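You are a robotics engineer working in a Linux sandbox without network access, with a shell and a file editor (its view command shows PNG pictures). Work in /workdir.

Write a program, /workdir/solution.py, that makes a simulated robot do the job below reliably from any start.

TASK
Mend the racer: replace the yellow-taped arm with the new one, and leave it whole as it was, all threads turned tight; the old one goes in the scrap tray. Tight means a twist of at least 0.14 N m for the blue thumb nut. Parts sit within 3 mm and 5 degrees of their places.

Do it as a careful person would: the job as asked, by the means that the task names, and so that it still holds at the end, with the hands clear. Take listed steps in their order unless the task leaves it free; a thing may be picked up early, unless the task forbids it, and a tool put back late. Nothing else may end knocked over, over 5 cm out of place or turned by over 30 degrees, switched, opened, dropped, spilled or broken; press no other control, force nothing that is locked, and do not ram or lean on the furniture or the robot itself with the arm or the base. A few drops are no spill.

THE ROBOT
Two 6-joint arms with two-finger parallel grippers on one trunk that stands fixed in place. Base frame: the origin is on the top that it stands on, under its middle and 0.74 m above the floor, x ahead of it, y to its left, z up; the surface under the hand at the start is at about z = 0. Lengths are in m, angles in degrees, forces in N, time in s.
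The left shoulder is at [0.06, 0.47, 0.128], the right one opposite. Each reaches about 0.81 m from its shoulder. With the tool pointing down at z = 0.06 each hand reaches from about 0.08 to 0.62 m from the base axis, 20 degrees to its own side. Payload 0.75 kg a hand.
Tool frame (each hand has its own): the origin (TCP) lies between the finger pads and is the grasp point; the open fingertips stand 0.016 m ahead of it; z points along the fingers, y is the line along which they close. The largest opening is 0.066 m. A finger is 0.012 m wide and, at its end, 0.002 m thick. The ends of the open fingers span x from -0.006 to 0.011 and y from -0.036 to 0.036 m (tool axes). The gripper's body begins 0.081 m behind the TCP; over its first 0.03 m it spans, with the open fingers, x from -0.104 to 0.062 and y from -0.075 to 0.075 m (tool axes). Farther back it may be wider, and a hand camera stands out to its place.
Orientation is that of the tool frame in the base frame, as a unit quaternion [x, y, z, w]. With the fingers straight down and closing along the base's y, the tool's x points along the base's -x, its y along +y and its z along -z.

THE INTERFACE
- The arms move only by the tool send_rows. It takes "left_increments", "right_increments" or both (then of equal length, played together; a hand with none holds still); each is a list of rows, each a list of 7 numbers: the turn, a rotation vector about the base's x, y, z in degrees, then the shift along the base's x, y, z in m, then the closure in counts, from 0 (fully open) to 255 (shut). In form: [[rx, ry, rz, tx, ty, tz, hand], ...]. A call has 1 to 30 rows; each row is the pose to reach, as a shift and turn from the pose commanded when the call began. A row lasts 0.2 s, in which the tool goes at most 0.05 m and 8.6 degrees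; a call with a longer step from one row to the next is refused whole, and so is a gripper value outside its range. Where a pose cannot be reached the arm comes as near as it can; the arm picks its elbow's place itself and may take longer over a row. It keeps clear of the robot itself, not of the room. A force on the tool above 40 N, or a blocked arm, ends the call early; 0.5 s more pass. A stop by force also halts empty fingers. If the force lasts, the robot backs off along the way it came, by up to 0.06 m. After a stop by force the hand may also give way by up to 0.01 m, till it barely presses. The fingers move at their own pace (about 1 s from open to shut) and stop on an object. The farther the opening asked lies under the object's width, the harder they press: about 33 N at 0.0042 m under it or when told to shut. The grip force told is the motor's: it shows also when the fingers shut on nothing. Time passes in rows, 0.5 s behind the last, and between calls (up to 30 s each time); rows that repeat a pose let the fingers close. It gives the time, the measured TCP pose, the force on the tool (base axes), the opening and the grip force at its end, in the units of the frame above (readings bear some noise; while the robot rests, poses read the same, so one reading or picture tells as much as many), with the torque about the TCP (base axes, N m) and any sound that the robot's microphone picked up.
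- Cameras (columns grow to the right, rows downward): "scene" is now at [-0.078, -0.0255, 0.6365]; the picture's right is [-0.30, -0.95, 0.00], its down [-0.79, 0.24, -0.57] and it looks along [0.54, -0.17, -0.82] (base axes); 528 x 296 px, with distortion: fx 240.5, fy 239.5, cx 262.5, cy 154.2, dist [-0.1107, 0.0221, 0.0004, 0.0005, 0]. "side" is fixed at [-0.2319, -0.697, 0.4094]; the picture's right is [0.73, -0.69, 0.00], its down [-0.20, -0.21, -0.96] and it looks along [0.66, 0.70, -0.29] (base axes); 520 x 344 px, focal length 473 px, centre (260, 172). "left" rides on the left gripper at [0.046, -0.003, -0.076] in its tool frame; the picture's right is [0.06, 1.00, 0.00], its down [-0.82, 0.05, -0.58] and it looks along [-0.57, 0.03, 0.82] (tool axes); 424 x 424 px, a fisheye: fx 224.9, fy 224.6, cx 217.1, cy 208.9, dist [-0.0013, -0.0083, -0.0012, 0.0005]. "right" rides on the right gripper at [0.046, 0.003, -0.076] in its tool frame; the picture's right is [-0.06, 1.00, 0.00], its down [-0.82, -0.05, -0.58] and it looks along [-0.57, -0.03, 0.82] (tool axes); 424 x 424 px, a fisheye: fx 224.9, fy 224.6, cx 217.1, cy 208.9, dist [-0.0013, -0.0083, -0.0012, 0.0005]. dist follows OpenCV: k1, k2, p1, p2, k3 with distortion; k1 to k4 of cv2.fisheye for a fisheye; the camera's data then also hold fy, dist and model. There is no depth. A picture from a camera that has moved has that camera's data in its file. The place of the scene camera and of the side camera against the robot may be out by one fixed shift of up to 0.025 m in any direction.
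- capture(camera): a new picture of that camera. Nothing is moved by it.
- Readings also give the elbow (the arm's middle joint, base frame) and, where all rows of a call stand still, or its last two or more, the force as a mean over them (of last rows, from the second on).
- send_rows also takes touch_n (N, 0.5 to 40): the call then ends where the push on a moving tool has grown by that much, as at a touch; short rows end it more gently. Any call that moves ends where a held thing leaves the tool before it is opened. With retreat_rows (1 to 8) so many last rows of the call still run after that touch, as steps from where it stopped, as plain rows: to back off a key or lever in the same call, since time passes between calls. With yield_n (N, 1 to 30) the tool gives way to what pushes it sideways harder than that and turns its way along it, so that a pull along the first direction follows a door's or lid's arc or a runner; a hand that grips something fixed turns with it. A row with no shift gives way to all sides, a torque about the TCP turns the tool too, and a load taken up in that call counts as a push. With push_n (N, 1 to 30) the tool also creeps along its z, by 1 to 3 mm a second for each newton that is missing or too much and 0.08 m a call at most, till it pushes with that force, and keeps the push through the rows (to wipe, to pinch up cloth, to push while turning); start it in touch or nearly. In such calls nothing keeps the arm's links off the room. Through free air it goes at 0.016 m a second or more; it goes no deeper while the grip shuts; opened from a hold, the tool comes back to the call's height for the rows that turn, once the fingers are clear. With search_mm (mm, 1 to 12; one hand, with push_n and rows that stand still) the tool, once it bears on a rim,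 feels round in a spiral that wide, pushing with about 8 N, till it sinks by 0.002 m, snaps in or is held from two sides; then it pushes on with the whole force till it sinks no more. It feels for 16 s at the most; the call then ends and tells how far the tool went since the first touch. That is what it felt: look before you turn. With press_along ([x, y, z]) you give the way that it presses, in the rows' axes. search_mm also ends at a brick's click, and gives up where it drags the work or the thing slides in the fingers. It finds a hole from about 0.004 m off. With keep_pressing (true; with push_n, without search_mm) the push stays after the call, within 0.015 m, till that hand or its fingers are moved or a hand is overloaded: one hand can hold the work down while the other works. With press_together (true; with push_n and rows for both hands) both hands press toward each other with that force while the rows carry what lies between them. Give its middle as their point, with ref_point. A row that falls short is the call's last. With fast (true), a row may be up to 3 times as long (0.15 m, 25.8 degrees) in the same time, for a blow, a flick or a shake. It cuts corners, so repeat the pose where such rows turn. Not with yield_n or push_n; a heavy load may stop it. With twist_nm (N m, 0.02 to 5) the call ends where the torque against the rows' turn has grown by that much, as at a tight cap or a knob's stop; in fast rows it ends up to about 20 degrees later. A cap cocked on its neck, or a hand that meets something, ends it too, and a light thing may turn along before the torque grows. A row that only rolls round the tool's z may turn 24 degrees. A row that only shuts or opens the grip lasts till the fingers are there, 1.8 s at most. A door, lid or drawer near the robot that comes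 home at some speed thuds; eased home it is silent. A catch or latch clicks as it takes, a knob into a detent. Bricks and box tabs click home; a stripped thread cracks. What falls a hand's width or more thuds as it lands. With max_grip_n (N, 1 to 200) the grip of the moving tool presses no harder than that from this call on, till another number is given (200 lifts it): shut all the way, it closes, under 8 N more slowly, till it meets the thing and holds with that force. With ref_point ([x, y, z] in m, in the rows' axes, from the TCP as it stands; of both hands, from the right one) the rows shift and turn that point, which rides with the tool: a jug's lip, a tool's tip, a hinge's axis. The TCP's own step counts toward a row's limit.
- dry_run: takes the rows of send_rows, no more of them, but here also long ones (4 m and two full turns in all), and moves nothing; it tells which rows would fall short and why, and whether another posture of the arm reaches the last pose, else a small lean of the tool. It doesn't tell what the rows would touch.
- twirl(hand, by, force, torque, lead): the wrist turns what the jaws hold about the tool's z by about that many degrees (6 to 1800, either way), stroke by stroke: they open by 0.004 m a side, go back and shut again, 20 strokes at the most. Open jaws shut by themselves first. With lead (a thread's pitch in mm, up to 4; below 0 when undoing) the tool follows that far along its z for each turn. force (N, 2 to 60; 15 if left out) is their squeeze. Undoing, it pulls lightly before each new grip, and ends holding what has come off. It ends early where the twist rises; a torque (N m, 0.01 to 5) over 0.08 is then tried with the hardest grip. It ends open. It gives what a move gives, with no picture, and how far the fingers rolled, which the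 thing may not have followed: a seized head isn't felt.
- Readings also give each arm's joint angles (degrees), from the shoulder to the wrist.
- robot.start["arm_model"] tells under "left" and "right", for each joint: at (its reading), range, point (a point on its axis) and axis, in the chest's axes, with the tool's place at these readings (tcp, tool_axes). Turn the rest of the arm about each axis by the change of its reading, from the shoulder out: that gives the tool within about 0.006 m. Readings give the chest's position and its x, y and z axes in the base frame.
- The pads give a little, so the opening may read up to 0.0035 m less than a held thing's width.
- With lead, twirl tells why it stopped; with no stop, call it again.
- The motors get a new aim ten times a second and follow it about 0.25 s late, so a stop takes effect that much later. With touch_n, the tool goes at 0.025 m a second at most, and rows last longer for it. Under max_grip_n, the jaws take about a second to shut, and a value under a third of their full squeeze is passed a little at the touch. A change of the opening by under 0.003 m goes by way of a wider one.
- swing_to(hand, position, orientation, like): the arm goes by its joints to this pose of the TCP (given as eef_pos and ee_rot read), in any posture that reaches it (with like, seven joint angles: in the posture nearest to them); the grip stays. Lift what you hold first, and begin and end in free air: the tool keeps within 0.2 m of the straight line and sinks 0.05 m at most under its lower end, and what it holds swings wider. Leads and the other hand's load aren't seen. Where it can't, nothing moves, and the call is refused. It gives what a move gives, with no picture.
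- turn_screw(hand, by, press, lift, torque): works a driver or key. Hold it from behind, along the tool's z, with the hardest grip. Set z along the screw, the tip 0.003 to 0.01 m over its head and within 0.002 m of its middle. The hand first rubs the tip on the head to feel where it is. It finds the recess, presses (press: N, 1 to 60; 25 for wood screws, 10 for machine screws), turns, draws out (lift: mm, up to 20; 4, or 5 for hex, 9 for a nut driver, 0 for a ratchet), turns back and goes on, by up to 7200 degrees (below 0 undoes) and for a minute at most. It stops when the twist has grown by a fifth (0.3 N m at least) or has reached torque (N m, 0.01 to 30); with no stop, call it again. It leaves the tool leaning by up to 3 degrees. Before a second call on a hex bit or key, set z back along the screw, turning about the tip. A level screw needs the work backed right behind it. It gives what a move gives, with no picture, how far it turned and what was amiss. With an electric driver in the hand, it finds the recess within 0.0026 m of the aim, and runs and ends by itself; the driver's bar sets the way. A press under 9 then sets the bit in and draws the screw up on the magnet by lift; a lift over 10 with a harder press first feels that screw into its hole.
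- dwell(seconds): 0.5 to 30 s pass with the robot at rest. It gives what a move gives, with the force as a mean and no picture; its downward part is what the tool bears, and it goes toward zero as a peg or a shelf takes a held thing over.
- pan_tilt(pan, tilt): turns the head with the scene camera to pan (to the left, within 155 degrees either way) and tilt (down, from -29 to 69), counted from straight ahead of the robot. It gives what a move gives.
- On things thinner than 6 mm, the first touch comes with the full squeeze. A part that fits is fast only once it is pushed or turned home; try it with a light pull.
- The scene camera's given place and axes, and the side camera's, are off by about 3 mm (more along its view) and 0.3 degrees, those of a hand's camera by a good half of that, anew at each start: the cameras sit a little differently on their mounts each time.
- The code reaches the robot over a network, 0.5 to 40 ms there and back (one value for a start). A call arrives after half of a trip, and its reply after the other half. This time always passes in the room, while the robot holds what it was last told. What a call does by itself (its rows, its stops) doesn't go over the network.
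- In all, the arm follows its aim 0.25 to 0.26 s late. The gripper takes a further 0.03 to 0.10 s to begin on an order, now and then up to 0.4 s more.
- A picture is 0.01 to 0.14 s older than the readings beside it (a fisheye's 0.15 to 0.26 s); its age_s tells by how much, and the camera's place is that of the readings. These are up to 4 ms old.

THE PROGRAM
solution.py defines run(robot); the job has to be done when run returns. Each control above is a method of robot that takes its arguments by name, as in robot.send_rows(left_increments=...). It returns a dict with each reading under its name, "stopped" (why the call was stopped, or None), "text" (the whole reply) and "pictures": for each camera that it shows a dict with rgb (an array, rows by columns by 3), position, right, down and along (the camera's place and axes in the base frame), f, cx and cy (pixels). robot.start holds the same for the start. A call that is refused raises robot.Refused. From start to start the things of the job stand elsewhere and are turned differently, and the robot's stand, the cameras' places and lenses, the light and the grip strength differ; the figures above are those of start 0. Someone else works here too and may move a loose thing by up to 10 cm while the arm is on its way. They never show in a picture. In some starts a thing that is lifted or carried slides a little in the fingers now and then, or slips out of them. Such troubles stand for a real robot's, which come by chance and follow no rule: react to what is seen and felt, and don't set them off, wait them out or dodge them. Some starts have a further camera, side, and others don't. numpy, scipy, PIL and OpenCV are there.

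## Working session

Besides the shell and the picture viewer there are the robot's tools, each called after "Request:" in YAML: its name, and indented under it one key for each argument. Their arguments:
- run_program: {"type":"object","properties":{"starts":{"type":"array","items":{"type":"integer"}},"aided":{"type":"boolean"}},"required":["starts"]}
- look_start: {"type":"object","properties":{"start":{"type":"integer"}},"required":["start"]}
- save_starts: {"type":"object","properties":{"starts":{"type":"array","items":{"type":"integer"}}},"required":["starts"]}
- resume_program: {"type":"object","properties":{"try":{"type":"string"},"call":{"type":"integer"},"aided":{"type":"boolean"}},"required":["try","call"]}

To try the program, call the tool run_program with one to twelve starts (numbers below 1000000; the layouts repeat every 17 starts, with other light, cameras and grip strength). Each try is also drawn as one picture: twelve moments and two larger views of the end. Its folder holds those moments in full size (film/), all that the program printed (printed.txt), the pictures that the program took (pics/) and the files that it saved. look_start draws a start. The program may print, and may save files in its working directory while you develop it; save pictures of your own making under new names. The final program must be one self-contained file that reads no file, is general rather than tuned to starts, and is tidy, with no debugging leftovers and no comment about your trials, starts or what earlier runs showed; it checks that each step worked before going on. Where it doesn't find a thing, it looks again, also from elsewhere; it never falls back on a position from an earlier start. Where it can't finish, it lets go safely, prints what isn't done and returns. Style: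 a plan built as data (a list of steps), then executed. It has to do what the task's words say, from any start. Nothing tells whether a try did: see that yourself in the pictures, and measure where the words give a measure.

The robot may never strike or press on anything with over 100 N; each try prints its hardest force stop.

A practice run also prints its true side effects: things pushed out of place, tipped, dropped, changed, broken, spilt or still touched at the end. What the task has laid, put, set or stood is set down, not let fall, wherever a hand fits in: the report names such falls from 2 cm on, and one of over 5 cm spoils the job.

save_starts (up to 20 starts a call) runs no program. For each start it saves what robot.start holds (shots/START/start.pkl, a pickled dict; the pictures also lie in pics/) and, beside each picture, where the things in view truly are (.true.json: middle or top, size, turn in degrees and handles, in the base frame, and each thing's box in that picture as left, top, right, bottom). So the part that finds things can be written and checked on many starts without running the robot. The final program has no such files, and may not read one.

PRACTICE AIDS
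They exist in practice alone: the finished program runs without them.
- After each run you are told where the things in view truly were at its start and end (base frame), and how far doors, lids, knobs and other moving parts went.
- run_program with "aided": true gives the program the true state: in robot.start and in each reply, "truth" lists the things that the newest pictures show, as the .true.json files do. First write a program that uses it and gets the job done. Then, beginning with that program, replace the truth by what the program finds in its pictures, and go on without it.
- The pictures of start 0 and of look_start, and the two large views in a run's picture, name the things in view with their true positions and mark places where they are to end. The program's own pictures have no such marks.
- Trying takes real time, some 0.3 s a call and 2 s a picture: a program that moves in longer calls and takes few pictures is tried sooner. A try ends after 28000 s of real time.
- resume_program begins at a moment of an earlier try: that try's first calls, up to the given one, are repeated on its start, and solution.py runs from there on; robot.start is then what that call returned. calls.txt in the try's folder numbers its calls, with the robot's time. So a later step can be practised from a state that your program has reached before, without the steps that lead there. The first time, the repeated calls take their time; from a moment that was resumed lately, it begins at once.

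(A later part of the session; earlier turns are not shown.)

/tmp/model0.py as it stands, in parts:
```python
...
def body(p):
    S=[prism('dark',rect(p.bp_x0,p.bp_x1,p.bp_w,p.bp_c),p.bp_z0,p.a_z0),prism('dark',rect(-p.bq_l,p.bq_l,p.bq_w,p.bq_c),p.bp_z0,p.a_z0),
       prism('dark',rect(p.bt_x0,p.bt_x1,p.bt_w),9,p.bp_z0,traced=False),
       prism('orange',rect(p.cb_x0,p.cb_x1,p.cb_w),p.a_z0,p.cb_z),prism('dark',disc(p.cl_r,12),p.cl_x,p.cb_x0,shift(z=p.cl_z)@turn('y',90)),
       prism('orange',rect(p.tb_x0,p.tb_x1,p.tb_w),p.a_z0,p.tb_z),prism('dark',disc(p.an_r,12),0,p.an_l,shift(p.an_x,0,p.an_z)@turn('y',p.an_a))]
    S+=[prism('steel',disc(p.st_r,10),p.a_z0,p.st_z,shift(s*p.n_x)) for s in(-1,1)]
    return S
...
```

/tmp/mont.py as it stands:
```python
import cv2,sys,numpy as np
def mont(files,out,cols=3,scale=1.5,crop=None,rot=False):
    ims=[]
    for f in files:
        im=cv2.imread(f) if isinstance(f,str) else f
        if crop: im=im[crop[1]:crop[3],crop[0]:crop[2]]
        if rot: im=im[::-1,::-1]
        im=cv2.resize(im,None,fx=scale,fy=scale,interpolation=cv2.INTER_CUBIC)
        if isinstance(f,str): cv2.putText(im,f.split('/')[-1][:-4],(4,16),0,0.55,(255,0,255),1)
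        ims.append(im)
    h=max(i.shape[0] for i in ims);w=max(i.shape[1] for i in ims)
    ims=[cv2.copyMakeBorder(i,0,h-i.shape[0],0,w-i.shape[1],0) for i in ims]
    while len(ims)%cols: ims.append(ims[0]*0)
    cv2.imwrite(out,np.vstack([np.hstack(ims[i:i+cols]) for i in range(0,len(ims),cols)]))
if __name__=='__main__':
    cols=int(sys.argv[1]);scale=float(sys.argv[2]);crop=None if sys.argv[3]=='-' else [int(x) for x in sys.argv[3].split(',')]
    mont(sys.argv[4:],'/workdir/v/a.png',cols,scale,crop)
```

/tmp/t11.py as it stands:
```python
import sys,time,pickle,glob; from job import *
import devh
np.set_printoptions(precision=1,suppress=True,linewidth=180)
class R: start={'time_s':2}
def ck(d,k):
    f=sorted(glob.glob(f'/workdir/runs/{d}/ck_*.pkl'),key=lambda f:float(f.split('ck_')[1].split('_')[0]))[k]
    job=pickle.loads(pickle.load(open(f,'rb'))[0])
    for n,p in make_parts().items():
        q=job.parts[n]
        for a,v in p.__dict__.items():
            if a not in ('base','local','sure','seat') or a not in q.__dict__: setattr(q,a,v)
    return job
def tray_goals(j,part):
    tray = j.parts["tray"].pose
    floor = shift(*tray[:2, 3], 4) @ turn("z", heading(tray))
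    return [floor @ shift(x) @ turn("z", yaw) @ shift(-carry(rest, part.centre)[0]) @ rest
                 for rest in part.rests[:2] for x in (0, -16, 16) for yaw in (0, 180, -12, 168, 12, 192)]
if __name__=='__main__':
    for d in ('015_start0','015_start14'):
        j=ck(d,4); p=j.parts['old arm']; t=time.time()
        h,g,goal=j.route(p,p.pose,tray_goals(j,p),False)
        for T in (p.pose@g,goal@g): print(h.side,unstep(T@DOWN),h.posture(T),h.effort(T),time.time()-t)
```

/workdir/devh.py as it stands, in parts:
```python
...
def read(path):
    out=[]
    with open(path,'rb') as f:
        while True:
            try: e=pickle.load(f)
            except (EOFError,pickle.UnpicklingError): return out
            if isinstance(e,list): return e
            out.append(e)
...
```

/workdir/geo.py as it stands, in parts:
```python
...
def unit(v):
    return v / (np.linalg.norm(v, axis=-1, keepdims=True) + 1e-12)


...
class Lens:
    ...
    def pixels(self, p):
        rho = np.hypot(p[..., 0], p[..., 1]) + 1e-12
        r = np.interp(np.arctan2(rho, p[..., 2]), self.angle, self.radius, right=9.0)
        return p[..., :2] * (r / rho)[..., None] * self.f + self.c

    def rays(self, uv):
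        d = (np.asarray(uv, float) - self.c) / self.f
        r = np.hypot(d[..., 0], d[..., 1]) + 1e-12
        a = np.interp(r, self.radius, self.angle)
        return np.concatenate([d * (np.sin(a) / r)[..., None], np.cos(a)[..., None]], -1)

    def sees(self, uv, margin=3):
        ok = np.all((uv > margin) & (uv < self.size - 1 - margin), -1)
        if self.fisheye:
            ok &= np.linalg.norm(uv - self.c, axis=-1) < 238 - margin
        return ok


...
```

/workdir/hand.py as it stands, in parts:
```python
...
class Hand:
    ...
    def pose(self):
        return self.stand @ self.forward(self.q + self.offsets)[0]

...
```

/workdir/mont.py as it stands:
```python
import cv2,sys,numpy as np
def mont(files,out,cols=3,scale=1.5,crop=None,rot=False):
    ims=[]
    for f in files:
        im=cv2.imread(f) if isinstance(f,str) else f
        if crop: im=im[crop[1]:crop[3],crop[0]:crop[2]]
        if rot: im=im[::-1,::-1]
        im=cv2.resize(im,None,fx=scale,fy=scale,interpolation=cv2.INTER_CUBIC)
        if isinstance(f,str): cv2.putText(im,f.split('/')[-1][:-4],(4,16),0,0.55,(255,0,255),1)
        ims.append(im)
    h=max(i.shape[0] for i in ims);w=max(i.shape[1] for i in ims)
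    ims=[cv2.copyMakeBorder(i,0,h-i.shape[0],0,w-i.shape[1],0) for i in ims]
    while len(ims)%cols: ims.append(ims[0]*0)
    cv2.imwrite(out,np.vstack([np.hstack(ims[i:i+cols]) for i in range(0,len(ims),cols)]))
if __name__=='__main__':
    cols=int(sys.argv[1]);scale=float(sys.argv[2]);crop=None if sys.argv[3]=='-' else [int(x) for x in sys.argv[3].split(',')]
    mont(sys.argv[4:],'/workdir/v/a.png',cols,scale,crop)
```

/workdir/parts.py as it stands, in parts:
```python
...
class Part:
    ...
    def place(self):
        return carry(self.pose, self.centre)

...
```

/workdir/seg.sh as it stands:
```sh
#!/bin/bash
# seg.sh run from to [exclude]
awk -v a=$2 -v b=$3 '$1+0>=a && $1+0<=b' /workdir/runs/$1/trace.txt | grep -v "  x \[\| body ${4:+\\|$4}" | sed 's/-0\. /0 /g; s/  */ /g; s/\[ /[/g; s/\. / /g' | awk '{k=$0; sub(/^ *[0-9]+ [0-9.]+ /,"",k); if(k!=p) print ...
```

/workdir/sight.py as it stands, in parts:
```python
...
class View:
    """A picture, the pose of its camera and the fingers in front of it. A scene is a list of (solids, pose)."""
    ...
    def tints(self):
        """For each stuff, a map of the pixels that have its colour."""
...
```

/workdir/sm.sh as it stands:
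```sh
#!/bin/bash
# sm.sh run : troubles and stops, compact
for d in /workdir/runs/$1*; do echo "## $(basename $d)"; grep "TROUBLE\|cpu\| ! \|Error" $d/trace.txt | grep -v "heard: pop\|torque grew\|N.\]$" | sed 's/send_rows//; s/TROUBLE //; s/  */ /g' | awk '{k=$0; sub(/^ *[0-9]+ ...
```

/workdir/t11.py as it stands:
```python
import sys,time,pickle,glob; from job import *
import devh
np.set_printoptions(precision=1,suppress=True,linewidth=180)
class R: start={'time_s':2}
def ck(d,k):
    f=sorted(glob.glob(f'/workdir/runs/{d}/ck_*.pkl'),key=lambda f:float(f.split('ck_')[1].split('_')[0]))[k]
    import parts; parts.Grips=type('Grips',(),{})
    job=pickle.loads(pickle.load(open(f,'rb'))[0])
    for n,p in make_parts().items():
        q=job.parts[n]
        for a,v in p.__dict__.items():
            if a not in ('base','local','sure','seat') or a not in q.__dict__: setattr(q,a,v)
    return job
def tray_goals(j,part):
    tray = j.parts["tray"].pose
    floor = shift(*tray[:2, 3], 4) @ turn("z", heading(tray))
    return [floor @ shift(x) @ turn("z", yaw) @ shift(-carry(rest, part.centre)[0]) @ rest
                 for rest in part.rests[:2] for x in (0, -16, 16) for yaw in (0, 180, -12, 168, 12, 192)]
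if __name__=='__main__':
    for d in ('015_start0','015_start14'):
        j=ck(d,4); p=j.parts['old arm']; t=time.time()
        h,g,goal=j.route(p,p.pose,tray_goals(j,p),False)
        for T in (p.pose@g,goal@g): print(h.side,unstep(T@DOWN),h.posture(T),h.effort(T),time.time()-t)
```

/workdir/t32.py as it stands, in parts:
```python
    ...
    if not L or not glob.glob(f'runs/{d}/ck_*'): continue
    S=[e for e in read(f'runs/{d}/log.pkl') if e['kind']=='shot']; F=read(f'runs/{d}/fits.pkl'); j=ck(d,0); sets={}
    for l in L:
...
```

Request:
run_program:
  starts: [2006,2008,2010,2005,2016,2020,2030,2018]
  aided: true

```text
start 2006: the program ran to its end; ended at 1151 s after 656 calls; force stops 0; side effects: none; picture: runs/039_start2006/film.png
truly, at the start (base frame, m): arm middle [0.377, -0.172, 0.038], turned -45.0 degrees; arm middle [0.377, -0.077, 0.038], turned 45.0 degrees; arm middle [0.283, -0.078, 0.038], turned 135.0 degrees; arm middle [0.386, -0.367, 0.03], turned 39.0 degrees; silver clamp plate middle [0.33, -0.125, 0.041], turned -90.0 degrees; orange canopy middle [0.33, -0.125, 0.051], turned -90.0 degrees; yellow-taped arm middle [0.283, -0.172, 0.038], turned -135.0 degrees; scrap top [0.42, 0.08, 0.013], turned -90.0 degrees; racer body middle [0.334, -0.125, 0.034], turned -90.0 degrees; scrap tray middle [0.42, 0.08, 0.023], turned -90.0 degrees; green repair board middle [0.33, -0.125, 0.014], turned -90.0 degrees; racer leaflet middle [0.608, -0.134, 0.133], turned -91.0 degrees; landing pad middle [0.366, 0.37, 0.001], its own corners [[0.208, 0.537, 0.001], [0.205, 0.21, 0.001], [0.535, 0.212, 0.001], [0.425, 0.393, 0.001]], 88% lying open
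truly, at the end (base frame, m): arm middle [0.377, -0.173, 0.038], turned -45.0 degrees; arm middle [0.377, -0.078, 0.038], turned 46.0 degrees; arm middle [0.283, -0.077, 0.038], turned 134.0 degrees; arm middle [0.282, -0.172, 0.038], turned -136.0 degrees; silver clamp plate middle [0.33, -0.124, 0.041], turned -91.0 degrees; orange canopy middle [0.33, -0.125, 0.051], turned -90.0 degrees; yellow-taped arm middle [0.42, 0.07, 0.034], turned -98.0 degrees; scrap top [0.42, 0.08, 0.013], turned -90.0 degrees; landing pad middle [0.366, 0.37, 0.001], its own corners [[0.208, 0.537, 0.001], [0.205, 0.21, 0.001], [0.535, 0.212, 0.001], [0.425, 0.393, 0.001]], 88% lying open; racer body middle [0.334, -0.125, 0.034], turned -91.0 degrees; green repair board middle [0.33, -0.125, 0.014], turned -90.0 degrees; scrap tray middle [0.42, 0.08, 0.023], turned -90.0 degrees
The racer is mended.

start 2008: the program ran to its end; ended at 1412 s after 772 calls; force stops 0; side effects: none; picture: runs/039_start2008/film.png
truly, at the start (base frame, m): arm middle [0.377, -0.122, 0.038], turned -45.0 degrees; arm middle [0.377, -0.027, 0.038], turned 45.0 degrees; arm middle [0.283, -0.028, 0.038], turned 135.0 degrees; arm middle [0.424, -0.27, 0.038], turned 55.0 degrees; silver clamp plate middle [0.33, -0.075, 0.041], turned -90.0 degrees; orange canopy middle [0.33, -0.075, 0.051], turned -90.0 degrees; yellow-taped arm middle [0.283, -0.122, 0.038], turned -135.0 degrees; scrap top [0.42, 0.13, 0.013], turned -90.0 degrees; scrap tray middle [0.42, 0.13, 0.023], turned -90.0 degrees; racer body middle [0.334, -0.075, 0.034], turned -90.0 degrees; green repair board middle [0.33, -0.075, 0.014], turned -90.0 degrees; racer leaflet middle [0.602, -0.066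, 0.133], turned -89.0 degrees; landing pad middle [0.366, 0.42, 0.001], its own corners [[0.208, 0.587, 0.001], [0.205, 0.26, 0.001], [0.535, 0.262, 0.001], [0.425, 0.443, 0.001]], 88% lying open
truly, at the end (base frame, m): arm middle [0.377, -0.122, 0.038], turned -44.0 degrees; arm middle [0.376, -0.028, 0.038], turned 46.0 degrees; arm middle [0.282, -0.028, 0.038], turned 135.0 degrees; arm middle [0.281, -0.123, 0.038], turned -136.0 degrees; silver clamp plate middle [0.329, -0.075, 0.041], turned -91.0 degrees; blue thumb nut middle [0.285, -0.075, 0.043], turned 100.0 degrees; blue thumb nut middle [0.373, -0.076, 0.043], turned -166.0 degrees; orange canopy middle [0.329, -0.075, 0.051], turned -90.0 degrees; yellow-taped arm middle [0.418, 0.119, 0.034], turned -96.0 degrees; scrap top [0.42, 0.13, 0.013], turned -90.0 degrees; landing pad middle [0.366, 0.42, 0.001], its own corners [[0.208, 0.587, 0.001], [0.205, 0.26, 0.001], [0.535, 0.262, 0.001], [0.425, 0.443, 0.001]], 88% lying open; scrap tray middle [0.42, 0.13, 0.023], turned -90.0 degrees; racer body middle [0.333, -0.076, 0.034], turned -90.0 degrees; green repair board middle [0.33, -0.075, 0.014], turned -90.0 degrees
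The racer is mended.

start 2010: the program ran to its end; ended at 1249 s after 714 calls; force stops 0; side effects: none; picture: runs/039_start2010/film.png
truly, at the start (base frame, m): arm middle [0.377, -0.072, 0.038], turned -45.0 degrees; arm middle [0.377, 0.022, 0.038], turned 45.0 degrees; arm middle [0.283, 0.022, 0.038], turned 135.0 degrees; arm middle [0.405, -0.2, 0.038], turned -109.0 degrees; silver clamp plate middle [0.33, -0.025, 0.041], turned -90.0 degrees; orange canopy middle [0.33, -0.025, 0.051], turned -90.0 degrees; yellow-taped arm middle [0.283, -0.072, 0.038], turned -135.0 degrees; scrap top [0.42, 0.18, 0.013], turned -90.0 degrees; racer body middle [0.334, -0.025, 0.034], turned -90.0 degrees; green repair board middle [0.33, -0.025, 0.014], turned -90.0 degrees; scrap tray middle [0.42, 0.18, 0.023], turned -90.0 degrees; racer leaflet middle [0.595, -0.026, 0.133], turned -92.0 degrees; landing pad middle [0.366, 0.47, 0.001], its own corners [[0.209, 0.637, 0.001], [0.205, 0.31, 0.001], [0.535, 0.312, 0.001], [0.425, 0.493, 0.001]], 88% lying open
truly, at the end (base frame, m): arm middle [0.377, -0.073, 0.038], turned -45.0 degrees; arm middle [0.377, 0.023, 0.038], turned 46.0 degrees; arm middle [0.283, 0.023, 0.038], turned 134.0 degrees; arm middle [0.281, -0.072, 0.038], turned -136.0 degrees; silver clamp plate middle [0.329, -0.025, 0.041], turned -91.0 degrees; blue thumb nut middle [0.285, -0.025, 0.043], turned 165.0 degrees; blue thumb nut middle [0.373, -0.026, 0.043], turned 95.0 degrees; orange canopy middle [0.329, -0.025, 0.051], turned -91.0 degrees; yellow-taped arm middle [0.422, 0.179, 0.034], turned -102.0 degrees; scrap top [0.42, 0.18, 0.013], turned -90.0 degrees; landing pad middle [0.366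, 0.47, 0.001], its own corners [[0.209, 0.637, 0.001], [0.205, 0.31, 0.001], [0.535, 0.312, 0.001], [0.425, 0.493, 0.001]], 88% lying open; scrap tray middle [0.42, 0.18, 0.023], turned -90.0 degrees; racer body middle [0.334, -0.025, 0.034], turned -91.0 degrees
The racer is mended.

start 2005: the program ran to its end; ended at 1355 s after 764 calls; force stops 0; side effects: none; picture: runs/039_start2005/film.png
truly, at the start (base frame, m): arm middle [0.377, -0.022, 0.038], turned -45.0 degrees; arm middle [0.377, 0.073, 0.038], turned 45.0 degrees; arm middle [0.283, 0.072, 0.038], turned 135.0 degrees; arm middle [0.313, -0.186, 0.03], turned 146.0 degrees; silver clamp plate middle [0.33, 0.025, 0.041], turned -90.0 degrees; orange canopy middle [0.33, 0.025, 0.051], turned -90.0 degrees; yellow-taped arm middle [0.283, -0.022, 0.038], turned -135.0 degrees; scrap top [0.42, 0.23, 0.013], turned -90.0 degrees; scrap tray middle [0.42, 0.23, 0.023], turned -90.0 degrees; racer body middle [0.334, 0.025, 0.034], turned -90.0 degrees; green repair board middle [0.33, 0.025, 0.014], turned -90.0 degrees; racer leaflet middle [0.605, 0.086, 0.133], turned -90.0 degrees; landing pad middle [0.366, 0.52, 0.001], its own corners [[0.208, 0.687, 0.001], [0.205, 0.36, 0.001], [0.535, 0.362, 0.001], [0.425, 0.543, 0.001]], 88% lying open; grey wire reel middle [0.699, 0.415, 0.377], turned 90.0 degrees
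truly, at the end (base frame, m): arm middle [0.377, -0.022, 0.038], turned -46.0 degrees; arm middle [0.378, 0.072, 0.038], turned 44.0 degrees; arm middle [0.283, 0.073, 0.038], turned 135.0 degrees; arm middle [0.283, -0.021, 0.038], turned -135.0 degrees; silver clamp plate middle [0.33, 0.026, 0.041], turned -91.0 degrees; blue thumb nut middle [0.286, 0.026, 0.043], turned -171.0 degrees; blue thumb nut middle [0.374, 0.025, 0.043], turned 145.0 degrees; orange canopy middle [0.33, 0.026, 0.051], turned -91.0 degrees; yellow-taped arm middle [0.422, 0.23, 0.034], turned -90.0 degrees; scrap top [0.42, 0.231, 0.013], turned -90.0 degrees; landing pad middle [0.366, 0.52, 0.001], its own corners [[0.208, 0.687, 0.001], [0.205, 0.36, 0.001], [0.535, 0.362, 0.001], [0.425, 0.543, 0.001]], 88% lying open; scrap tray middle [0.42, 0.231, 0.023], turned -90.0 degrees; racer body middle [0.334, 0.025, 0.034], turned -91.0 degrees
The racer is mended.

start 2016: the program ran to its end; ended at 2161 s after 1064 calls; force stops 0; side effects: none; picture: runs/039_start2016/film.png
truly, at the start (base frame, m): arm middle [0.377, -0.122, 0.038], turned -45.0 degrees; arm middle [0.377, -0.028, 0.038], turned 45.0 degrees; arm middle [0.283, -0.028, 0.038], turned 135.0 degrees; arm middle [0.4, -0.38, 0.026], turned 37.0 degrees; silver clamp plate middle [0.33, -0.075, 0.041], turned -90.0 degrees; orange canopy middle [0.33, -0.075, 0.051], turned -90.0 degrees; yellow-taped arm middle [0.283, -0.122, 0.038], turned -135.0 degrees; scrap top [0.42, 0.13, 0.013], turned -90.0 degrees; scrap tray middle [0.42, 0.13, 0.023], turned -90.0 degrees; racer body middle [0.334, -0.075, 0.034], turned -90.0 degrees; green repair board middle [0.33, -0.075, 0.014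], turned -90.0 degrees; racer leaflet middle [0.583, -0.049, 0.133], turned -90.0 degrees; landing pad middle [0.366, 0.42, 0.001], its own corners [[0.209, 0.587, 0.001], [0.205, 0.26, 0.001], [0.535, 0.262, 0.001], [0.425, 0.443, 0.001]], 88% lying open; blue wire reel middle [0.699, -0.435, 0.377], turned 90.0 degrees; grey wire reel middle [0.699, 0.315, 0.377], turned 90.0 degrees
truly, at the end (base frame, m): arm middle [0.377, -0.122, 0.038], turned -44.0 degrees; arm middle [0.377, -0.028, 0.038], turned 45.0 degrees; arm middle [0.283, -0.027, 0.038], turned 135.0 degrees; arm middle [0.282, -0.122, 0.038], turned -136.0 degrees; silver clamp plate middle [0.329, -0.075, 0.041], turned -91.0 degrees; blue thumb nut middle [0.285, -0.075, 0.043], turned 91.0 degrees; blue thumb nut middle [0.373, -0.076, 0.043], turned -153.0 degrees; orange canopy middle [0.329, -0.075, 0.051], turned -91.0 degrees; yellow-taped arm middle [0.419, 0.119, 0.034], turned -97.0 degrees; scrap top [0.42, 0.13, 0.013], turned -90.0 degrees; landing pad middle [0.366, 0.42, 0.001], its own corners [[0.209, 0.587, 0.001], [0.205, 0.26, 0.001], [0.535, 0.262, 0.001], [0.425, 0.443, 0.001]], 88% lying open; racer body middle [0.334, -0.075, 0.034], turned -91.0 degrees; scrap tray middle [0.42, 0.13, 0.023], turned -90.0 degrees; green repair board middle [0.33, -0.075, 0.014], turned -90.0 degrees
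The racer is mended.

start 2020: the program ran to its end; ended at 1327 s after 732 calls; force stops 0; side effects: none; picture: runs/039_start2020/film.png
truly, at the start (base frame, m): arm middle [0.377, -0.022, 0.038], turned -45.0 degrees; arm middle [0.377, 0.073, 0.038], turned 45.0 degrees; arm middle [0.283, 0.072, 0.038], turned 135.0 degrees; arm middle [0.379, -0.155, 0.03], turned 95.0 degrees; silver clamp plate middle [0.33, 0.025, 0.041], turned -90.0 degrees; orange canopy middle [0.33, 0.025, 0.051], turned -90.0 degrees; yellow-taped arm middle [0.283, -0.022, 0.038], turned -135.0 degrees; scrap top [0.42, 0.23, 0.013], turned -90.0 degrees; racer body middle [0.334, 0.025, 0.034], turned -90.0 degrees; green repair board middle [0.33, 0.025, 0.014], turned -90.0 degrees; scrap tray middle [0.42, 0.23, 0.023], turned -90.0 degrees; racer leaflet middle [0.608, 0.08, 0.133], turned -89.0 degrees
truly, at the end (base frame, m): arm middle [0.377, -0.022, 0.038], turned -45.0 degrees; arm middle [0.378, 0.072, 0.038], turned 44.0 degrees; arm middle [0.283, 0.073, 0.038], turned 135.0 degrees; arm middle [0.282, -0.022, 0.038], turned -135.0 degrees; silver clamp plate middle [0.33, 0.026, 0.041], turned -91.0 degrees; blue thumb nut middle [0.286, 0.026, 0.043], turned -164.0 degrees; blue thumb nut middle [0.374, 0.025, 0.043], turned 41.0 degrees; orange canopy middle [0.33, 0.025, 0.051], turned -90.0 degrees; yellow-taped arm middle [0.419, 0.231, 0.034], turned -90.0 degrees; scrap top [0.42, 0.231, 0.013], turned -90.0 degrees; landing pad middle [0.366, 0.52, 0.001], its own corners [[0.208, 0.687, 0.001], [0.205, 0.36, 0.001], [0.535, 0.362, 0.001], [0.425, 0.543, 0.001]], 88% lying open; scrap tray middle [0.42, 0.231, 0.023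], turned -90.0 degrees
The racer is mended.

start 2030: the program ran to its end; ended at 1299 s after 731 calls; force stops 0; side effects: none; picture: runs/039_start2030/film.png
truly, at the start (base frame, m): arm middle [0.377, -0.072, 0.038], turned -45.0 degrees; arm middle [0.377, 0.022, 0.038], turned 45.0 degrees; arm middle [0.283, 0.022, 0.038], turned 135.0 degrees; arm middle [0.235, -0.264, 0.03], turned 61.0 degrees; silver clamp plate middle [0.33, -0.025, 0.041], turned -90.0 degrees; orange canopy middle [0.33, -0.025, 0.051], turned -90.0 degrees; yellow-taped arm middle [0.283, -0.072, 0.038], turned -135.0 degrees; scrap top [0.42, 0.18, 0.013], turned -90.0 degrees; scrap tray middle [0.42, 0.18, 0.023], turned -90.0 degrees; racer body middle [0.334, -0.025, 0.034], turned -90.0 degrees; green repair board middle [0.33, -0.025, 0.014], turned -90.0 degrees; racer leaflet middle [0.605, 0.029, 0.133], turned -88.0 degrees; landing pad middle [0.366, 0.47, 0.001], its own corners [[0.209, 0.637, 0.001], [0.205, 0.31, 0.001], [0.535, 0.312, 0.001], [0.425, 0.493, 0.001]], 88% lying open
truly, at the end (base frame, m): arm middle [0.377, -0.072, 0.038], turned -43.0 degrees; arm middle [0.376, 0.023, 0.038], turned 47.0 degrees; arm middle [0.282, 0.022, 0.038], turned 135.0 degrees; arm middle [0.282, -0.073, 0.038], turned -135.0 degrees; silver clamp plate middle [0.329, -0.025, 0.041], turned -90.0 degrees; blue thumb nut middle [0.285, -0.026, 0.043], turned 98.0 degrees; orange canopy middle [0.329, -0.026, 0.051], turned -90.0 degrees; yellow-taped arm middle [0.421, 0.179, 0.034], turned -103.0 degrees; scrap top [0.42, 0.179, 0.013], turned -90.0 degrees; landing pad middle [0.366, 0.47, 0.001], its own corners [[0.209, 0.637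, 0.001], [0.205, 0.31, 0.001], [0.535, 0.312, 0.001], [0.425, 0.493, 0.001]], 88% lying open; scrap tray middle [0.42, 0.179, 0.023], turned -90.0 degrees
The racer is mended.

start 2018: the program ran to its end; ended at 1217 s after 712 calls; force stops 0; side effects: none; picture: runs/039_start2018/film.png
truly, at the start (base frame, m): arm middle [0.377, -0.172, 0.038], turned -45.0 degrees; arm middle [0.377, -0.077, 0.038], turned 45.0 degrees; arm middle [0.283, -0.078, 0.038], turned 135.0 degrees; arm middle [0.346, -0.393, 0.03], turned 144.0 degrees; silver clamp plate middle [0.33, -0.125, 0.041], turned -90.0 degrees; orange canopy middle [0.33, -0.125, 0.051], turned -90.0 degrees; yellow-taped arm middle [0.283, -0.172, 0.038], turned -135.0 degrees; scrap top [0.42, 0.08, 0.013], turned -90.0 degrees; scrap tray middle [0.42, 0.08, 0.023], turned -90.0 degrees; racer body middle [0.334, -0.125, 0.034], turned -90.0 degrees; green repair board middle [0.33, -0.125, 0.014], turned -90.0 degrees; racer leaflet middle [0.599, -0.16, 0.133], turned -93.0 degrees; landing pad middle [0.366, 0.37, 0.001], its own corners [[0.208, 0.537, 0.001], [0.205, 0.21, 0.001], [0.535, 0.212, 0.001], [0.425, 0.393, 0.001]], 88% lying open
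truly, at the end (base frame, m): arm middle [0.376, -0.173, 0.038], turned -46.0 degrees; arm middle [0.376, -0.078, 0.038], turned 46.0 degrees; arm middle [0.282, -0.077, 0.038], turned 134.0 degrees; arm middle [0.282, -0.172, 0.038], turned -136.0 degrees; silver clamp plate middle [0.329, -0.124, 0.041], turned -91.0 degrees; orange canopy middle [0.329, -0.125, 0.051], turned -90.0 degrees; yellow-taped arm middle [0.42, 0.067, 0.034], turned -98.0 degrees; scrap top [0.419, 0.08, 0.013], turned -90.0 degrees; landing pad middle [0.366, 0.37, 0.001], its own corners [[0.208, 0.537, 0.001], [0.205, 0.21, 0.001], [0.535, 0.212, 0.001], [0.425, 0.393, 0.001]], 88% lying open; racer body middle [0.333, -0.125, 0.034], turned -91.0 degrees; green repair board middle [0.33, -0.125, 0.014], turned -90.0 degrees; scrap tray middle [0.419, 0.08, 0.023], turned -90.0 degrees
The racer is mended.
```

```bash
cd /workdir; ./sm.sh 039; python3 tn.py 039; for d in runs/039_*; do echo "$(basename $d | sed 's/_start/:/') $(grep ' x \[' $d/trace.txt 2>/dev/null | sed 's/.*cost //; s/\..*//' | tr '\n' ' ')"; done | paste -sd'|'
```

```text
## 039_start2005
746 ! ['heard: snap']
764 cpu 89
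## 039_start2006
643 ! ['heard: snap']
656 cpu 75
## 039_start2008
210 take off the clamp plate: the plate has slid in the fingers
269 put in the new arm: the new arm has not stayed at its place
760 ! ['heard: snap']
772 cpu 137
## 039_start2010
701 ! ['heard: snap']
714 cpu 84
## 039_start2016
395 set the front nut on its stud: the hand has come down on something x2
528 set the front nut on its stud: the front nut is not where it was
552 set the front nut on its stud: the hand has come down on something x2
729 set the rear nut on its stud: the rear nut is not where it was
1049 ! ['heard: snap']
1064 cpu 264
## 039_start2018
699 ! ['heard: snap']
712 cpu 76
## 039_start2020
720 ! ['heard: snap']
732 cpu 90
## 039_start2030
270 put in the new arm: the new arm has slid in the fingers
434 set the rear nut on its stud: the rear nut is not where it was
718 ! ['heard: snap']
731 cpu 86
039_start2005 front [1917, 2126, 2275] rear [1921, 2303, 2319]
039_start2006 front [1916, 2145, 2255] rear [1915, 2266, 2278]
039_start2008 front [1915, 2110, 2249] rear [1916, 2256, 2270]
039_start2010 front [1914, 2104, 2247] rear [1919, 2260, 2280]
039_start2016 front [1914, 2131, 2278] rear [1921, 2240, 2263]
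039_start2018 front [1912, 2108, 2256] rear [1916, 2270, 2279]
039_start2020 front [1915, 2121, 2269] rear [1910, 2257, 2278]
039_start2030 front [1911, 2099, 2275] rear [1914, 2268, 2277]
039:2005 0 0 4 5 7 0 2 3 4 4 |039:2006 1 2 3 4 7 |039:2008 0 4 8 10 11 0 3 3 5 7 |039:2010 0 1 4 5 7 0 1 2 3 5 |039:2016 0 1 1 2 2 0 1 2 2 3 |039:2018 1 2 4 5 6 |039:2020 0 2 3 3 4 0 0 1 1 3 |039:2030 1 2 6 6 7 2 3 5 7 11 
```

```bash
cd /workdir && W=160 ./seg.sh 039_start2016 380 600 'body\|beside\|miss\|regained'
```

```text
 386 749.9 gauge -4.7 [4.44 5.37] [3.4 2.7 -6.2] y0 t41/56
 386 749.9 take front nut right True 22.2 [196 -2 17 3 -11 30.] [297 60 31 0 -11 -0.] t41
 391 773.7 front nut 0.77/37 by [-2.1 0.1 0 ] [-0.2 -0.1 -0.2] err [1.3 3 -6.2] y0 t41/56
 393 776.3 front nut 0.73/41 by [0.5 0.2 0 ] [-0.2 0.1 -0.1] err [1.8 3.3 -6.1] y0 t41/56
 395 780.5 TROUBLE set the front nut on its stud: the hand has come down on something
 407 810.8 spot front nut 4 0.83/23 by [0 0 0.] [0 0 0.] err [-1.4 1.2 1.9] y0 t40/56
 409 815.2 spot front nut 17 0.79/32 by [0 0 0.] [0 0 0.] err [-1.9 -0.8 7.4] y0 t165/56
 419 841.9 spot front nut 4 0.89/21 by [0 0 0.] [0 0 0.] err [-0.5 -0.8 5.8] y0 t175/56
 422 849.1 spot front nut 18 0.85/27 by [0 0 0.] [0 0 0.] err [1.5 0.7 10 ] y0 t102/56
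 434 883.2 spot front nut 4 0.90/19 by [0 0 0.] [0 0 0.] err [-0.6 0.4 4.2] y0 t173/56
 437 890.7 spot front nut 15 0.79/32 by [0 0 0.] [0 0 0.] err [-0.7 0.6 4.6] y0 t164/56
 445 910.0 gauge -4.4 [4.19 4.84] [2.6 3.4 -5.9] y0 t41/56
 445 910.0 take front nut right True 22.2 [195 -1 17 3 -11 30.] [297 60 31 0 -11 -0.] t41
 450 935.3 front nut 0.71/33 by [-1.1 -0.4 0.1] [-0.1 -0.1 -0.1] err [1.5 3 -5.8] y0 t41/56
 452 937.9 front nut 0.73/42 by [0.1 0 0 ] [-0.2 0.1 -0.1] err [1.6 3.1 -5.7] y0 t41/56
 454 942.2 TROUBLE set the front nut on its stud: the hand has come down on something
 466 973.0 spot front nut 4 0.84/21 by [0 0 0.] [0 0 0.] err [-2.6 -0.6 3.4] y0 t7/55
 468 977.5 spot front nut 16 0.74/29 by [0 0 0.] [0 0 0.] err [-3.4 -1 3.2] y0 t14/55
 478 1004.7 spot front nut 4 0.83/20 by [0 0 0.] [0 0 0.] err [-0.6 -0.9 3.5] y0 t2/55
 481 1012.1 spot front nut 21 0.69/28 by [0 0 0.] [0 0 0.] err [-0.1 0 3.2] y0 t11/55
 493 1043.6 spot front nut 4 0.99/11 by [0 0 0.] [0 0 0.] err [1.2 1.6 12.3] y0 t104/55
 496 1051.3 spot front nut 18 0.69/27 by [0 0 0.] [0 0 0.] err [-2.3 0.9 8.1] y0 t76/55
 505 1072.4 gauge -5.3 [4.04 5.09] [2.5 3.7 -6.8] y0 t41/55
 505 1072.4 take front nut left True 22.2 [196 0 17 1 0 -150.] [297 60 31 -2 0 180.] t41
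 511 1102.9 spot racer 0
 511 1102.9 cal [0.91, 0.91, 0.83, 0.83] 0.91/635 at [337.3 -71.8 -1.1 1.8 -2.3 -3 ] by [-6.7 6.6 -1.1] [1.8 -2.3 -2.6]
 514 1109.7 cal [0.93] 0.93/796 at [322 -81.8 1 -1 0 -3.1] by [-0.6 0.6 1 ] [-1 0 0.1]
 516 1113.5 cal [0.94] 0.94/873 at [325.3 -80.3 -0.1 -0.1 0 -0.5] by [0.1 0.1 -0.1] [-0.1 0 0.1]
 520 1121.1 cal [0.93] 0.93/747 at [325.4 -80.8 0.1 0.1 0 -0.6] by [0.3 -0.5 0.1] [0.1 0 0.1]
 523 1129.7 cal [0.95] 0.95/740 at [325.1 -80.1 -0.1 -0.2 0 -0.4] by [-0.2 0.2 -0.1] [-0.2 0 0 ]
 528 1139.2 front nut 0.36/19 by [0.7 -0.6 0.2] [0 -0.5 -0.3] err [2.8 3 -6.8] y0 t41/55
 528 1139.2 TROUBLE set the front nut on its stud: the front nut is not where it was
 533 1148.5 spot front nut 4 0.84/19 by [0 0 0.] [0 0 0.] err [-0.2 0.9 3.5] y0 t5/55
 535 1152.8 spot front nut 17 0.72/29 by [0 0 0.] [0 0 0.] err [-1.2 0.7 2 ] y0 t13/55
 543 1171.3 gauge -0.1 [3.67 4.82] [0.1 0.4 -1.5] y0 t41/55
 543 1171.3 take front nut left True 22.2 [195 -2 22 0 -1 30.] [299 60 31 0 -1 -0.] t41
 548 1192.7 front nut 0.71/40 by [0.5 0.9 0 ] [-0.3 0 -0.3] err [0.5 1.6 -1.5] y0 t41/55
 550 1195.2 front nut 0.77/47 by [0 -0.7 0.1] [-0.1 0 -0.2] err [0.4 1.1 -1.4] y0 t41/55
 552 1199.5 TROUBLE set the front nut on its stud: the hand has come down on something
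 566 1234.3 spot front nut 4 0.81/19 by [0 0 0.] [0 0 0.] err [-0.3 0.8 2.7] y0 t4/55
 568 1238.6 spot front nut 16 0.76/36 by [0 0 0.] [0 0 0.] err [0.4 1 1.3] y0 t23/55
 577 1260.1 gauge -1.8 [5.17 6.1 ] [1.7 -0.8 -1.5] y0 t41/55
 577 1260.1 take front nut left True 22.2 [197 -2 22 0 -1 -30.] [299 60 31 0 -1 -0.] t41
 582 1281.7 front nut 0.70/39 by [-1.5 0 -0.2] [0.1 0.3 0 ] err [0.5 -0.8 -1.5] y0 t41/55
 584 1284.1 front nut 0.75/44 by [-0.2 0.2 -0.1] [0.2 0.2 -0.1] err [0.4 -0.7 -1.5] y0 t40/55
 589 1294.2 TROUBLE set the front nut on its stud: the hand has come down on something
 599 1317.0 gauge -1.0 [5.67 5.81] [1.1 0.7 -1.5] y0 t41/54
 599 1317.0 take front nut left True 22.2 [192 -2 21 0 -21 -0.] [295 60 30 0 -21 -0.] t41
```

```bash
cd /workdir && grep -E "take front nut|front nut 0" runs/039_start2016/trace.txt | awk '$1>105 && $1<140' | sed 's/  */ /g' | cut -c1-140; W=160 ./seg.sh 039_start2016 355 386 'body\|beside\|miss\|regained\|sits\|arm'; W=160 ./seg.sh 039_start2016 600 760 'body\|beside\|miss\|regained\|stroke\|height\|regrip' | head -50; sed -n 1,30p dv.py | head -50
```

```text
 109 211.2 front nut 0.92/58 by [ 0.1 0. -0.1] [-0. 0. 0.] err [-0.4 0.6 -0.4] y0 t0/0
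 114 220.2 front nut 0.91/42 by [-0.2 0.4 0.2] [-0. 0. -0.] err [-0.4 -0.2 -1. ] y0 t0/0
 116 223.5 front nut 0.84/44 by [0.2 0. 0.8] [-0. 0.1 -0. ] err [-0.1 0.5 0.1] y0 t0/0
 116 223.5 take front nut right False 22.2 [ 299. -78. 90. -0. -0. -143.] [ 199. -1. 29. 0. 0. -143.] t0
 120 231.5 front nut 0.80/48 by [0.1 0.1 0.3] [ 0. 0. -0.] err [-0.1 0.1 -0.6] y0 t0/0
 125 239.6 front nut 0.33/20 by [-4.6 -0.9 -0. ] [-0.2 0.1 -0. ] err [0.5 1.3 5.7] y0 t0/57
 361 687.3 spot front nut 4 0.90/20 by [0 0 0.] [0 0 0.] err [-2.8 -0.3 7.8] y0 t179/56
 363 691.5 spot front nut 17 0.75/29 by [0 0 0.] [0 0 0.] err [-1.2 0.2 4.4] y0 t175/56
 374 720.4 spot front nut 0
 376 725.9 spot front nut 4 0.92/18 by [0 0 0.] [0 0 0.] err [-0.6 -1.7 3.6] y0 t40/56
 378 730.4 spot front nut 20 0.71/34 by [0 0 0.] [0 0 0.] err [1.6 -0.3 5.7] y0 t33/56
 386 749.9 gauge -4.7 [4.44 5.37] [3.4 2.7 -6.2] y0 t41/56
 386 749.9 take front nut right True 22.2 [196 -2 17 3 -11 30.] [297 60 31 0 -11 -0.] t41
 603 1334.1 front nut 0.80/38 by [-0.9 -0.7 0 ] [0 0 -0.] err [-0.2 -0.1 -1.5] y0 t41/54
 605 1336.7 front nut 0.81/44 by [0.3 0 0.2] [0 0 0.1] err [0 -0.1 -1.3] y0 t41/54
 609 1342.6 front nut 0.79/36 by [-1.3 -0.9 0.3] [0 0 -0.] err [-0.2 0 -1 ] y0 t41/54
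 611 1345.1 front nut 0.69/31 by [-0.4 0 0.4] [0 -0.1 0 ] err [-1.2 0 0 ] y0 t41/54
 615 1353.7 front nut 0.72/33 by [-0.3 0 0.3] [0 -0.1 0 ] err [-2.3 0.6 -0.3] y0 t41/54
 620 1361.8 front nut 0.79/40 by [3.4 -3.5 0 ] [0 0 0.1] err [-0.3 -0.6 -0.5] y0 t41/40
 628 1382.6 gauge 0.7 [10.34 10.68] [-0.9 -0.2 -0.5] y0 t41/40
 628 1382.6 take front nut right False 22.2 [295 56 29 0 -41 -0.] [301 -79 62 0 0 -45.] t0
 635 1405.4 front nut 0.77/44 by [-1.4 -0.8 0 ] [0 0.1 0 ] err [-0.8 -0.6 -0.5] y0 t41/40
 637 1407.8 front nut 0.74/52 by [0.2 0.3 -0.1] [0.3 0 0.2] err [-0.6 -0.5 -0.6] y0 t41/40
 642 1415.4 front nut 0.61/38 by [0.1 0.9 -0.2] [0 0 0.] err [-0.5 -0.6 -0.8] y0 t41/41
 644 1417.9 front nut 0.64/39 by [0.3 0.1 -0.2] [0 0 0.] err [0.4 -0.1 -0.5] y0 t41/40
 648 1427.0 front nut 0.61/34 by [0 0 -0.] [0 0 -0.] err [-0.9 0.4 0.5] y0 t0/16
 650 1429.5 front nut 0.64/36 by [0 -0.1 -0.1] [0 0 -0.] err [0 -0.4 -0.3] y0 t0/15
 652 1431.7 front nut 0.62/34 by [0 0 0.2] [0 0 -0.] err [-0.7 -0.1 0.1] y0 t0/15
 654 1433.9 front nut 0.62/35 by [0 0 -0.2] [0 0 -0.] err [-0.8 -0.6 0.1] y0 t0/15
 656 1436.5 front nut 0.64/37 by [0 -0.1 -0.4] [0 0 -0.] err [-0.4 -0.4 -0.5] y0 t1/14
 658 1438.9 front nut 0.67/39 by [0.1 0.1 0.3] [0 0 -0.] err [-0.3 -1 0 ] y0 t0/16
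 660 1441.5 front nut 0.72/43 by [-0.1 0 0.7] [0 0 -0.] err [0 -0.1 0.3] y0 t1/11
 662 1444.2 front nut 0.97/42 by [-0.1 -0.1 -0.5] [0 0 0.] err [0.1 -0.6 0.7] y0 t1/0
 665 1448.0 front nut 0.94/46 by [0 0.1 0.1] [0 0 0.] err [0.1 -0.3 -0.6] y0 t0/0
 666 1449.4 === set the front nut on its stud
 675 1463.4 front nut 0.79/49 by [0.1 0 -0.3] [0 0 -0.] err [0.1 -0.4 -1 ] y0 t0/0
 683 1479.4 front nut 0.82/51 by [0 0 0.] [0 0 -0.] err [-0.1 -0.5 -1.4] y0 t0/0
 689 1492.3 front nut 0.85/55 by [0.1 0 -0.1] [0 0 -0.] err [-0.3 -0.7 -1.2] y0 t0/0
 697 1508.3 front nut 0.94/65 by [0 0 0.2] [0 0 -0.] err [-0.3 -0.8 -0.2] y0 t0/0
 703 1519.8 front nut 0.91/59 by [0.1 0 0.4] [0 0 0.] err [0.4 0.3 0.4] y0 t0/0
 709 1533.7 front nut 0.92/58 by [0.1 0 0.2] [0 0 0.] err [0.7 -0.6 -0.7] y0 t0/0
 714 1544.2 front nut 0.95/43 by [0 0 -0.2] [0 0 -0.] err [0.4 -0.7 -0.4] y0 t0/0
 715 1545.5 === run the front nut on loosely
 724 1564.7 gauge -0.0 [6.62 12.34] [0.4 -1.2 -0.3] y0 t0/0
 724 1564.7 take rear nut right False 22.2 [340 0 30 0 0 180.] [387 -78 62 0 0 180.] t0
 729 1577.3 rear nut 0.00/0 by [0 0 0.] [0 0 0.] err [-19.2 -89.5 -0.3] y0 t0/0
 729 1577.3 TROUBLE set the rear nut on its stud: the rear nut is not where it was
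 734 1586.8 spot rear nut 4 1.00/24 by [0 0 0.] [0 0 0.] err [-1.1 -2.9 3.6] y0 t2/0
 736 1591.2 spot rear nut 15 0.98/48 by [0 0 0.] [0 0 0.] err [-0.2 -2.2 2.8] y0 t4/0
 741 1602.4 gauge 0.4 [8.05 13.01] [0.4 -0.7 -0.3] y0 t0/0
 741 1602.4 take rear nut left True 22.2 [362 89 30 0 0 60.] [340 21 30 0 0 60.] t0
 748 1629.8 rear nut 0.94/55 by [-0.2 0.2 0 ] [-0.6 0.4 0 ] err [1.3 -0.2 -0.3] y0 t1/0
 750 1632.5 rear nut 0.97/66 by [-0.3 -0.2 0.1] [-0.6 0.3 -0.1] err [1.2 0 -0.2] y0 t1/0
 753 1636.3 rear nut 0.80/45 by [1.8 -0.2 0.2] [0 0 0.] err [1 -0.2 0 ] y0 t1/2
 755 1639.1 rear nut 0.80/45 by [-0.1 -0.1 0.4] [0 0 0.] err [0.6 0.4 0.6] y0 t1/2
 759 1647.6 rear nut 0.89/49 by [0 -0.1 0.3] [0 0 0.] err [-1.1 -0.4 0.9] y0 t0/2
from devh import read
import pickle,glob,sys,cv2,numpy as np
from mont import mont
def run(n): return sorted(glob.glob(f'/workdir/runs/{n:03d}_*'))[0]
def shots(n,cam=None):
    return [e for e in read(run(n)+'/log.pkl') if e['kind']=='shot' and (cam is None or e['cam']==cam)]
def show(n,idx,cols=3,scale=1.5,crop=None,out='a'):
    S=shots(n); ims=[]
    for i in idx:
        im=np.ascontiguousarray(S[i]['pic']['rgb'][...,::-1])
        if crop: im=im[crop[1]:crop[3],crop[0]:crop[2]]
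        im=cv2.resize(im,None,fx=scale,fy=scale,interpolation=cv2.INTER_CUBIC)
        cv2.putText(im,f"{i} {S[i]['tag']}",(4,16),0,0.55,(255,0,255),1); ims.append(im)
    mont(ims,f'/workdir/v/{out}.png',cols,1)
from geo import *
np.set_printoptions(precision=2,suppress=True,linewidth=180)
def Tread(o,h='right'):
    T=shift(*np.array(o[h+'_eef_pos'])*1000);T[:3,:3]=Rotation.from_quat(o[h+'_ee_rot']).as_matrix();return T
def Tcam(p):
    T=shift(*np.array(p['position'])*1000);T[:3,:3]=Rotation.from_matrix(np.c_[p['right'],p['down'],p['along']]).as_matrix();return T
def starts():
    import os
    return {int(k):pickle.load(open(f'/workdir/shots/{k}/start.pkl','rb')) for k in sorted(os.listdir('/workdir/shots'),key=int)}
def draw(rgb,lns,scale=3,crop=(0,0,424,424),name=''):
    im=cv2.resize(np.ascontiguousarray(np.clip(rgb,0,255).astype(np.uint8)[...,::-1]),None,fx=scale,fy=scale,interpolation=cv2.INTER_CUBIC)
    for ln in lns:
        for k,uv in enumerate(ln['uv']):
            good='sc' not in ln or ln['sc'][k]>.2
            cv2.circle(im,tuple(np.round(((uv+.5)*scale-.5)*8).astype(int)),7,(0,255,255) if good else (255,0,255),-1,cv2.LINE_AA,3)
    im=im[int(crop[1]*scale):int(crop[3]*scale),int(crop[0]*scale):int(crop[2]*scale)].copy()
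```

```bash
cd /workdir && cat > t36.py <<'E'
from t11 import *
from devh import read
import mont,sys
d=sys.argv[1]; j=ck(d,int(sys.argv[2])); calls=list(map(int,sys.argv[3:]))
ims=[np.ascontiguousarray(e['pic']['rgb'][...,::-1]) for e in read(f'runs/{d}/log.pkl') if e['kind']=='shot' and e['n'] in calls]
b=cv2.resize(np.uint8(j.bare)[::-1,::-1]*255,None,fx=1.89,fy=1.89,interpolation=0); im=np.zeros((424,424,3),np.uint8); im[:b.shape[0],:b.shape[1]]=b[:424,:424,None]
for x in (200,300,400): cv2.line(im,(0,int((520-x)/5*1.89)),(423,int((520-x)/5*1.89)),(0,0,255))
mont.mont(ims+[im],'v/a.png',3,1)
E
python3 t36.py 039_start2016 3 22 24 26 120 125
```

```text
(no output)
```

View /workdir/v/a.png

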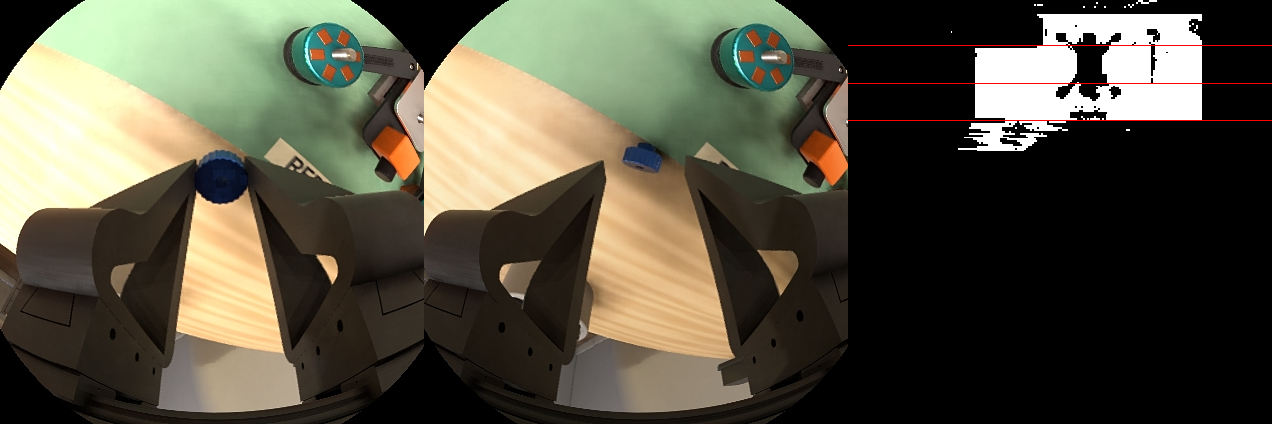

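```bash
cd /workdir && cat > t37.py <<'E'
from t11 import *
from devh import read
import os
P=GRID.reshape(-1,3)
for d in sorted(glob.glob('runs/03[3489]_*')):
    d=d[5:]; j=ck(d,3); y0=j.body.place[1]; x0=j.body.pose[0,3]
    off=((abs(P[:,0]-x0-10)>150)|(abs(P[:,1]-y0)>312)); S=[e for e in read(f'runs/{d}/log.pkl') if e['kind']=='shot']; F=read(f'runs/{d}/fits.pkl')
    eyes={f['idx']:f['eye'] for f in F}; n=np.zeros((3,2),int)
    for i in range(8,20):
        if i not in eyes: continue
        v=View(S[i]['pic'],eyes[i]); uv,rays=v.pixels(P),unit(P-v.eye[:3,3]); seen=np.flatnonzero(v.lens.sees(uv)&(rays[:,2]<-.6)); u,w=np.round(uv[seen]).astype(int).T
        g=v.tints()[0][w,u]; raw=cv2.blur(S[i]['pic']['rgb'],(3,3))[w,u].astype(float)
        for k,m in enumerate((g,g&(raw[:,0]<240),g&(raw[:,0]<raw[:,1]))): n[k]+=(m&off[seen]).sum(),(m&~off[seen]).sum()
    print(d[2:].replace('_start',':'),(j.bare.ravel()&off).sum(),n.tolist())
E
python3 t37.py
```

```text
3:1 315 [[163, 18744], [0, 18738], [8, 18723]]
3:10 405 [[73, 18764], [4, 18739], [0, 18302]]
3:13 4 [[5, 19204], [5, 19202], [4, 19180]]
3:15 3 [[8, 19118], [2, 19117], [2, 19105]]
3:2 0 [[0, 18169], [0, 18111], [0, 17976]]
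3:4 6 [[12, 17709], [12, 17709], [12, 17709]]
3:8 95 [[30, 18689], [29, 18686], [19, 18660]]
3:9 22 [[188, 29389], [188, 29389], [181, 29378]]
4:10 422 [[73, 18203], [3, 18153], [0, 17624]]
4:13 0 [[0, 19391], [0, 19387], [0, 19368]]
4:2 0 [[0, 18474], [0, 18420], [0, 18318]]
4:9 29 [[193, 29661], [193, 29661], [185, 29647]]
8:2000 33 [[4, 18402], [2, 18394], [2, 18376]]
8:2003 8 [[468, 22639], [121, 22608], [209, 22598]]
8:2007 0 [[1, 18374], [1, 18374], [0, 18368]]
8:2013 47 [[31, 17973], [28, 17940], [21, 17910]]
8:2014 14 [[38, 24433], [38, 24433], [21, 24373]]
8:2015 28 [[228, 29138], [194, 29130], [135, 29056]]
9:2005 0 [[41, 21243], [41, 21239], [41, 21241]]
9:2006 42 [[74, 18229], [74, 18194], [74, 18129]]
9:2008 1 [[1, 20902], [1, 20900], [1, 20895]]
9:2010 10 [[22, 16881], [22, 16881], [18, 16869]]
9:2016 479 [[81, 18593], [17, 18558], [4, 18499]]
9:2018 40 [[17, 18026], [17, 18026], [13, 17982]]
9:2020 2 [[85, 22145], [84, 22145], [82, 22132]]
9:2030 48 [[41, 19138], [41, 19137], [39, 19107]]
```

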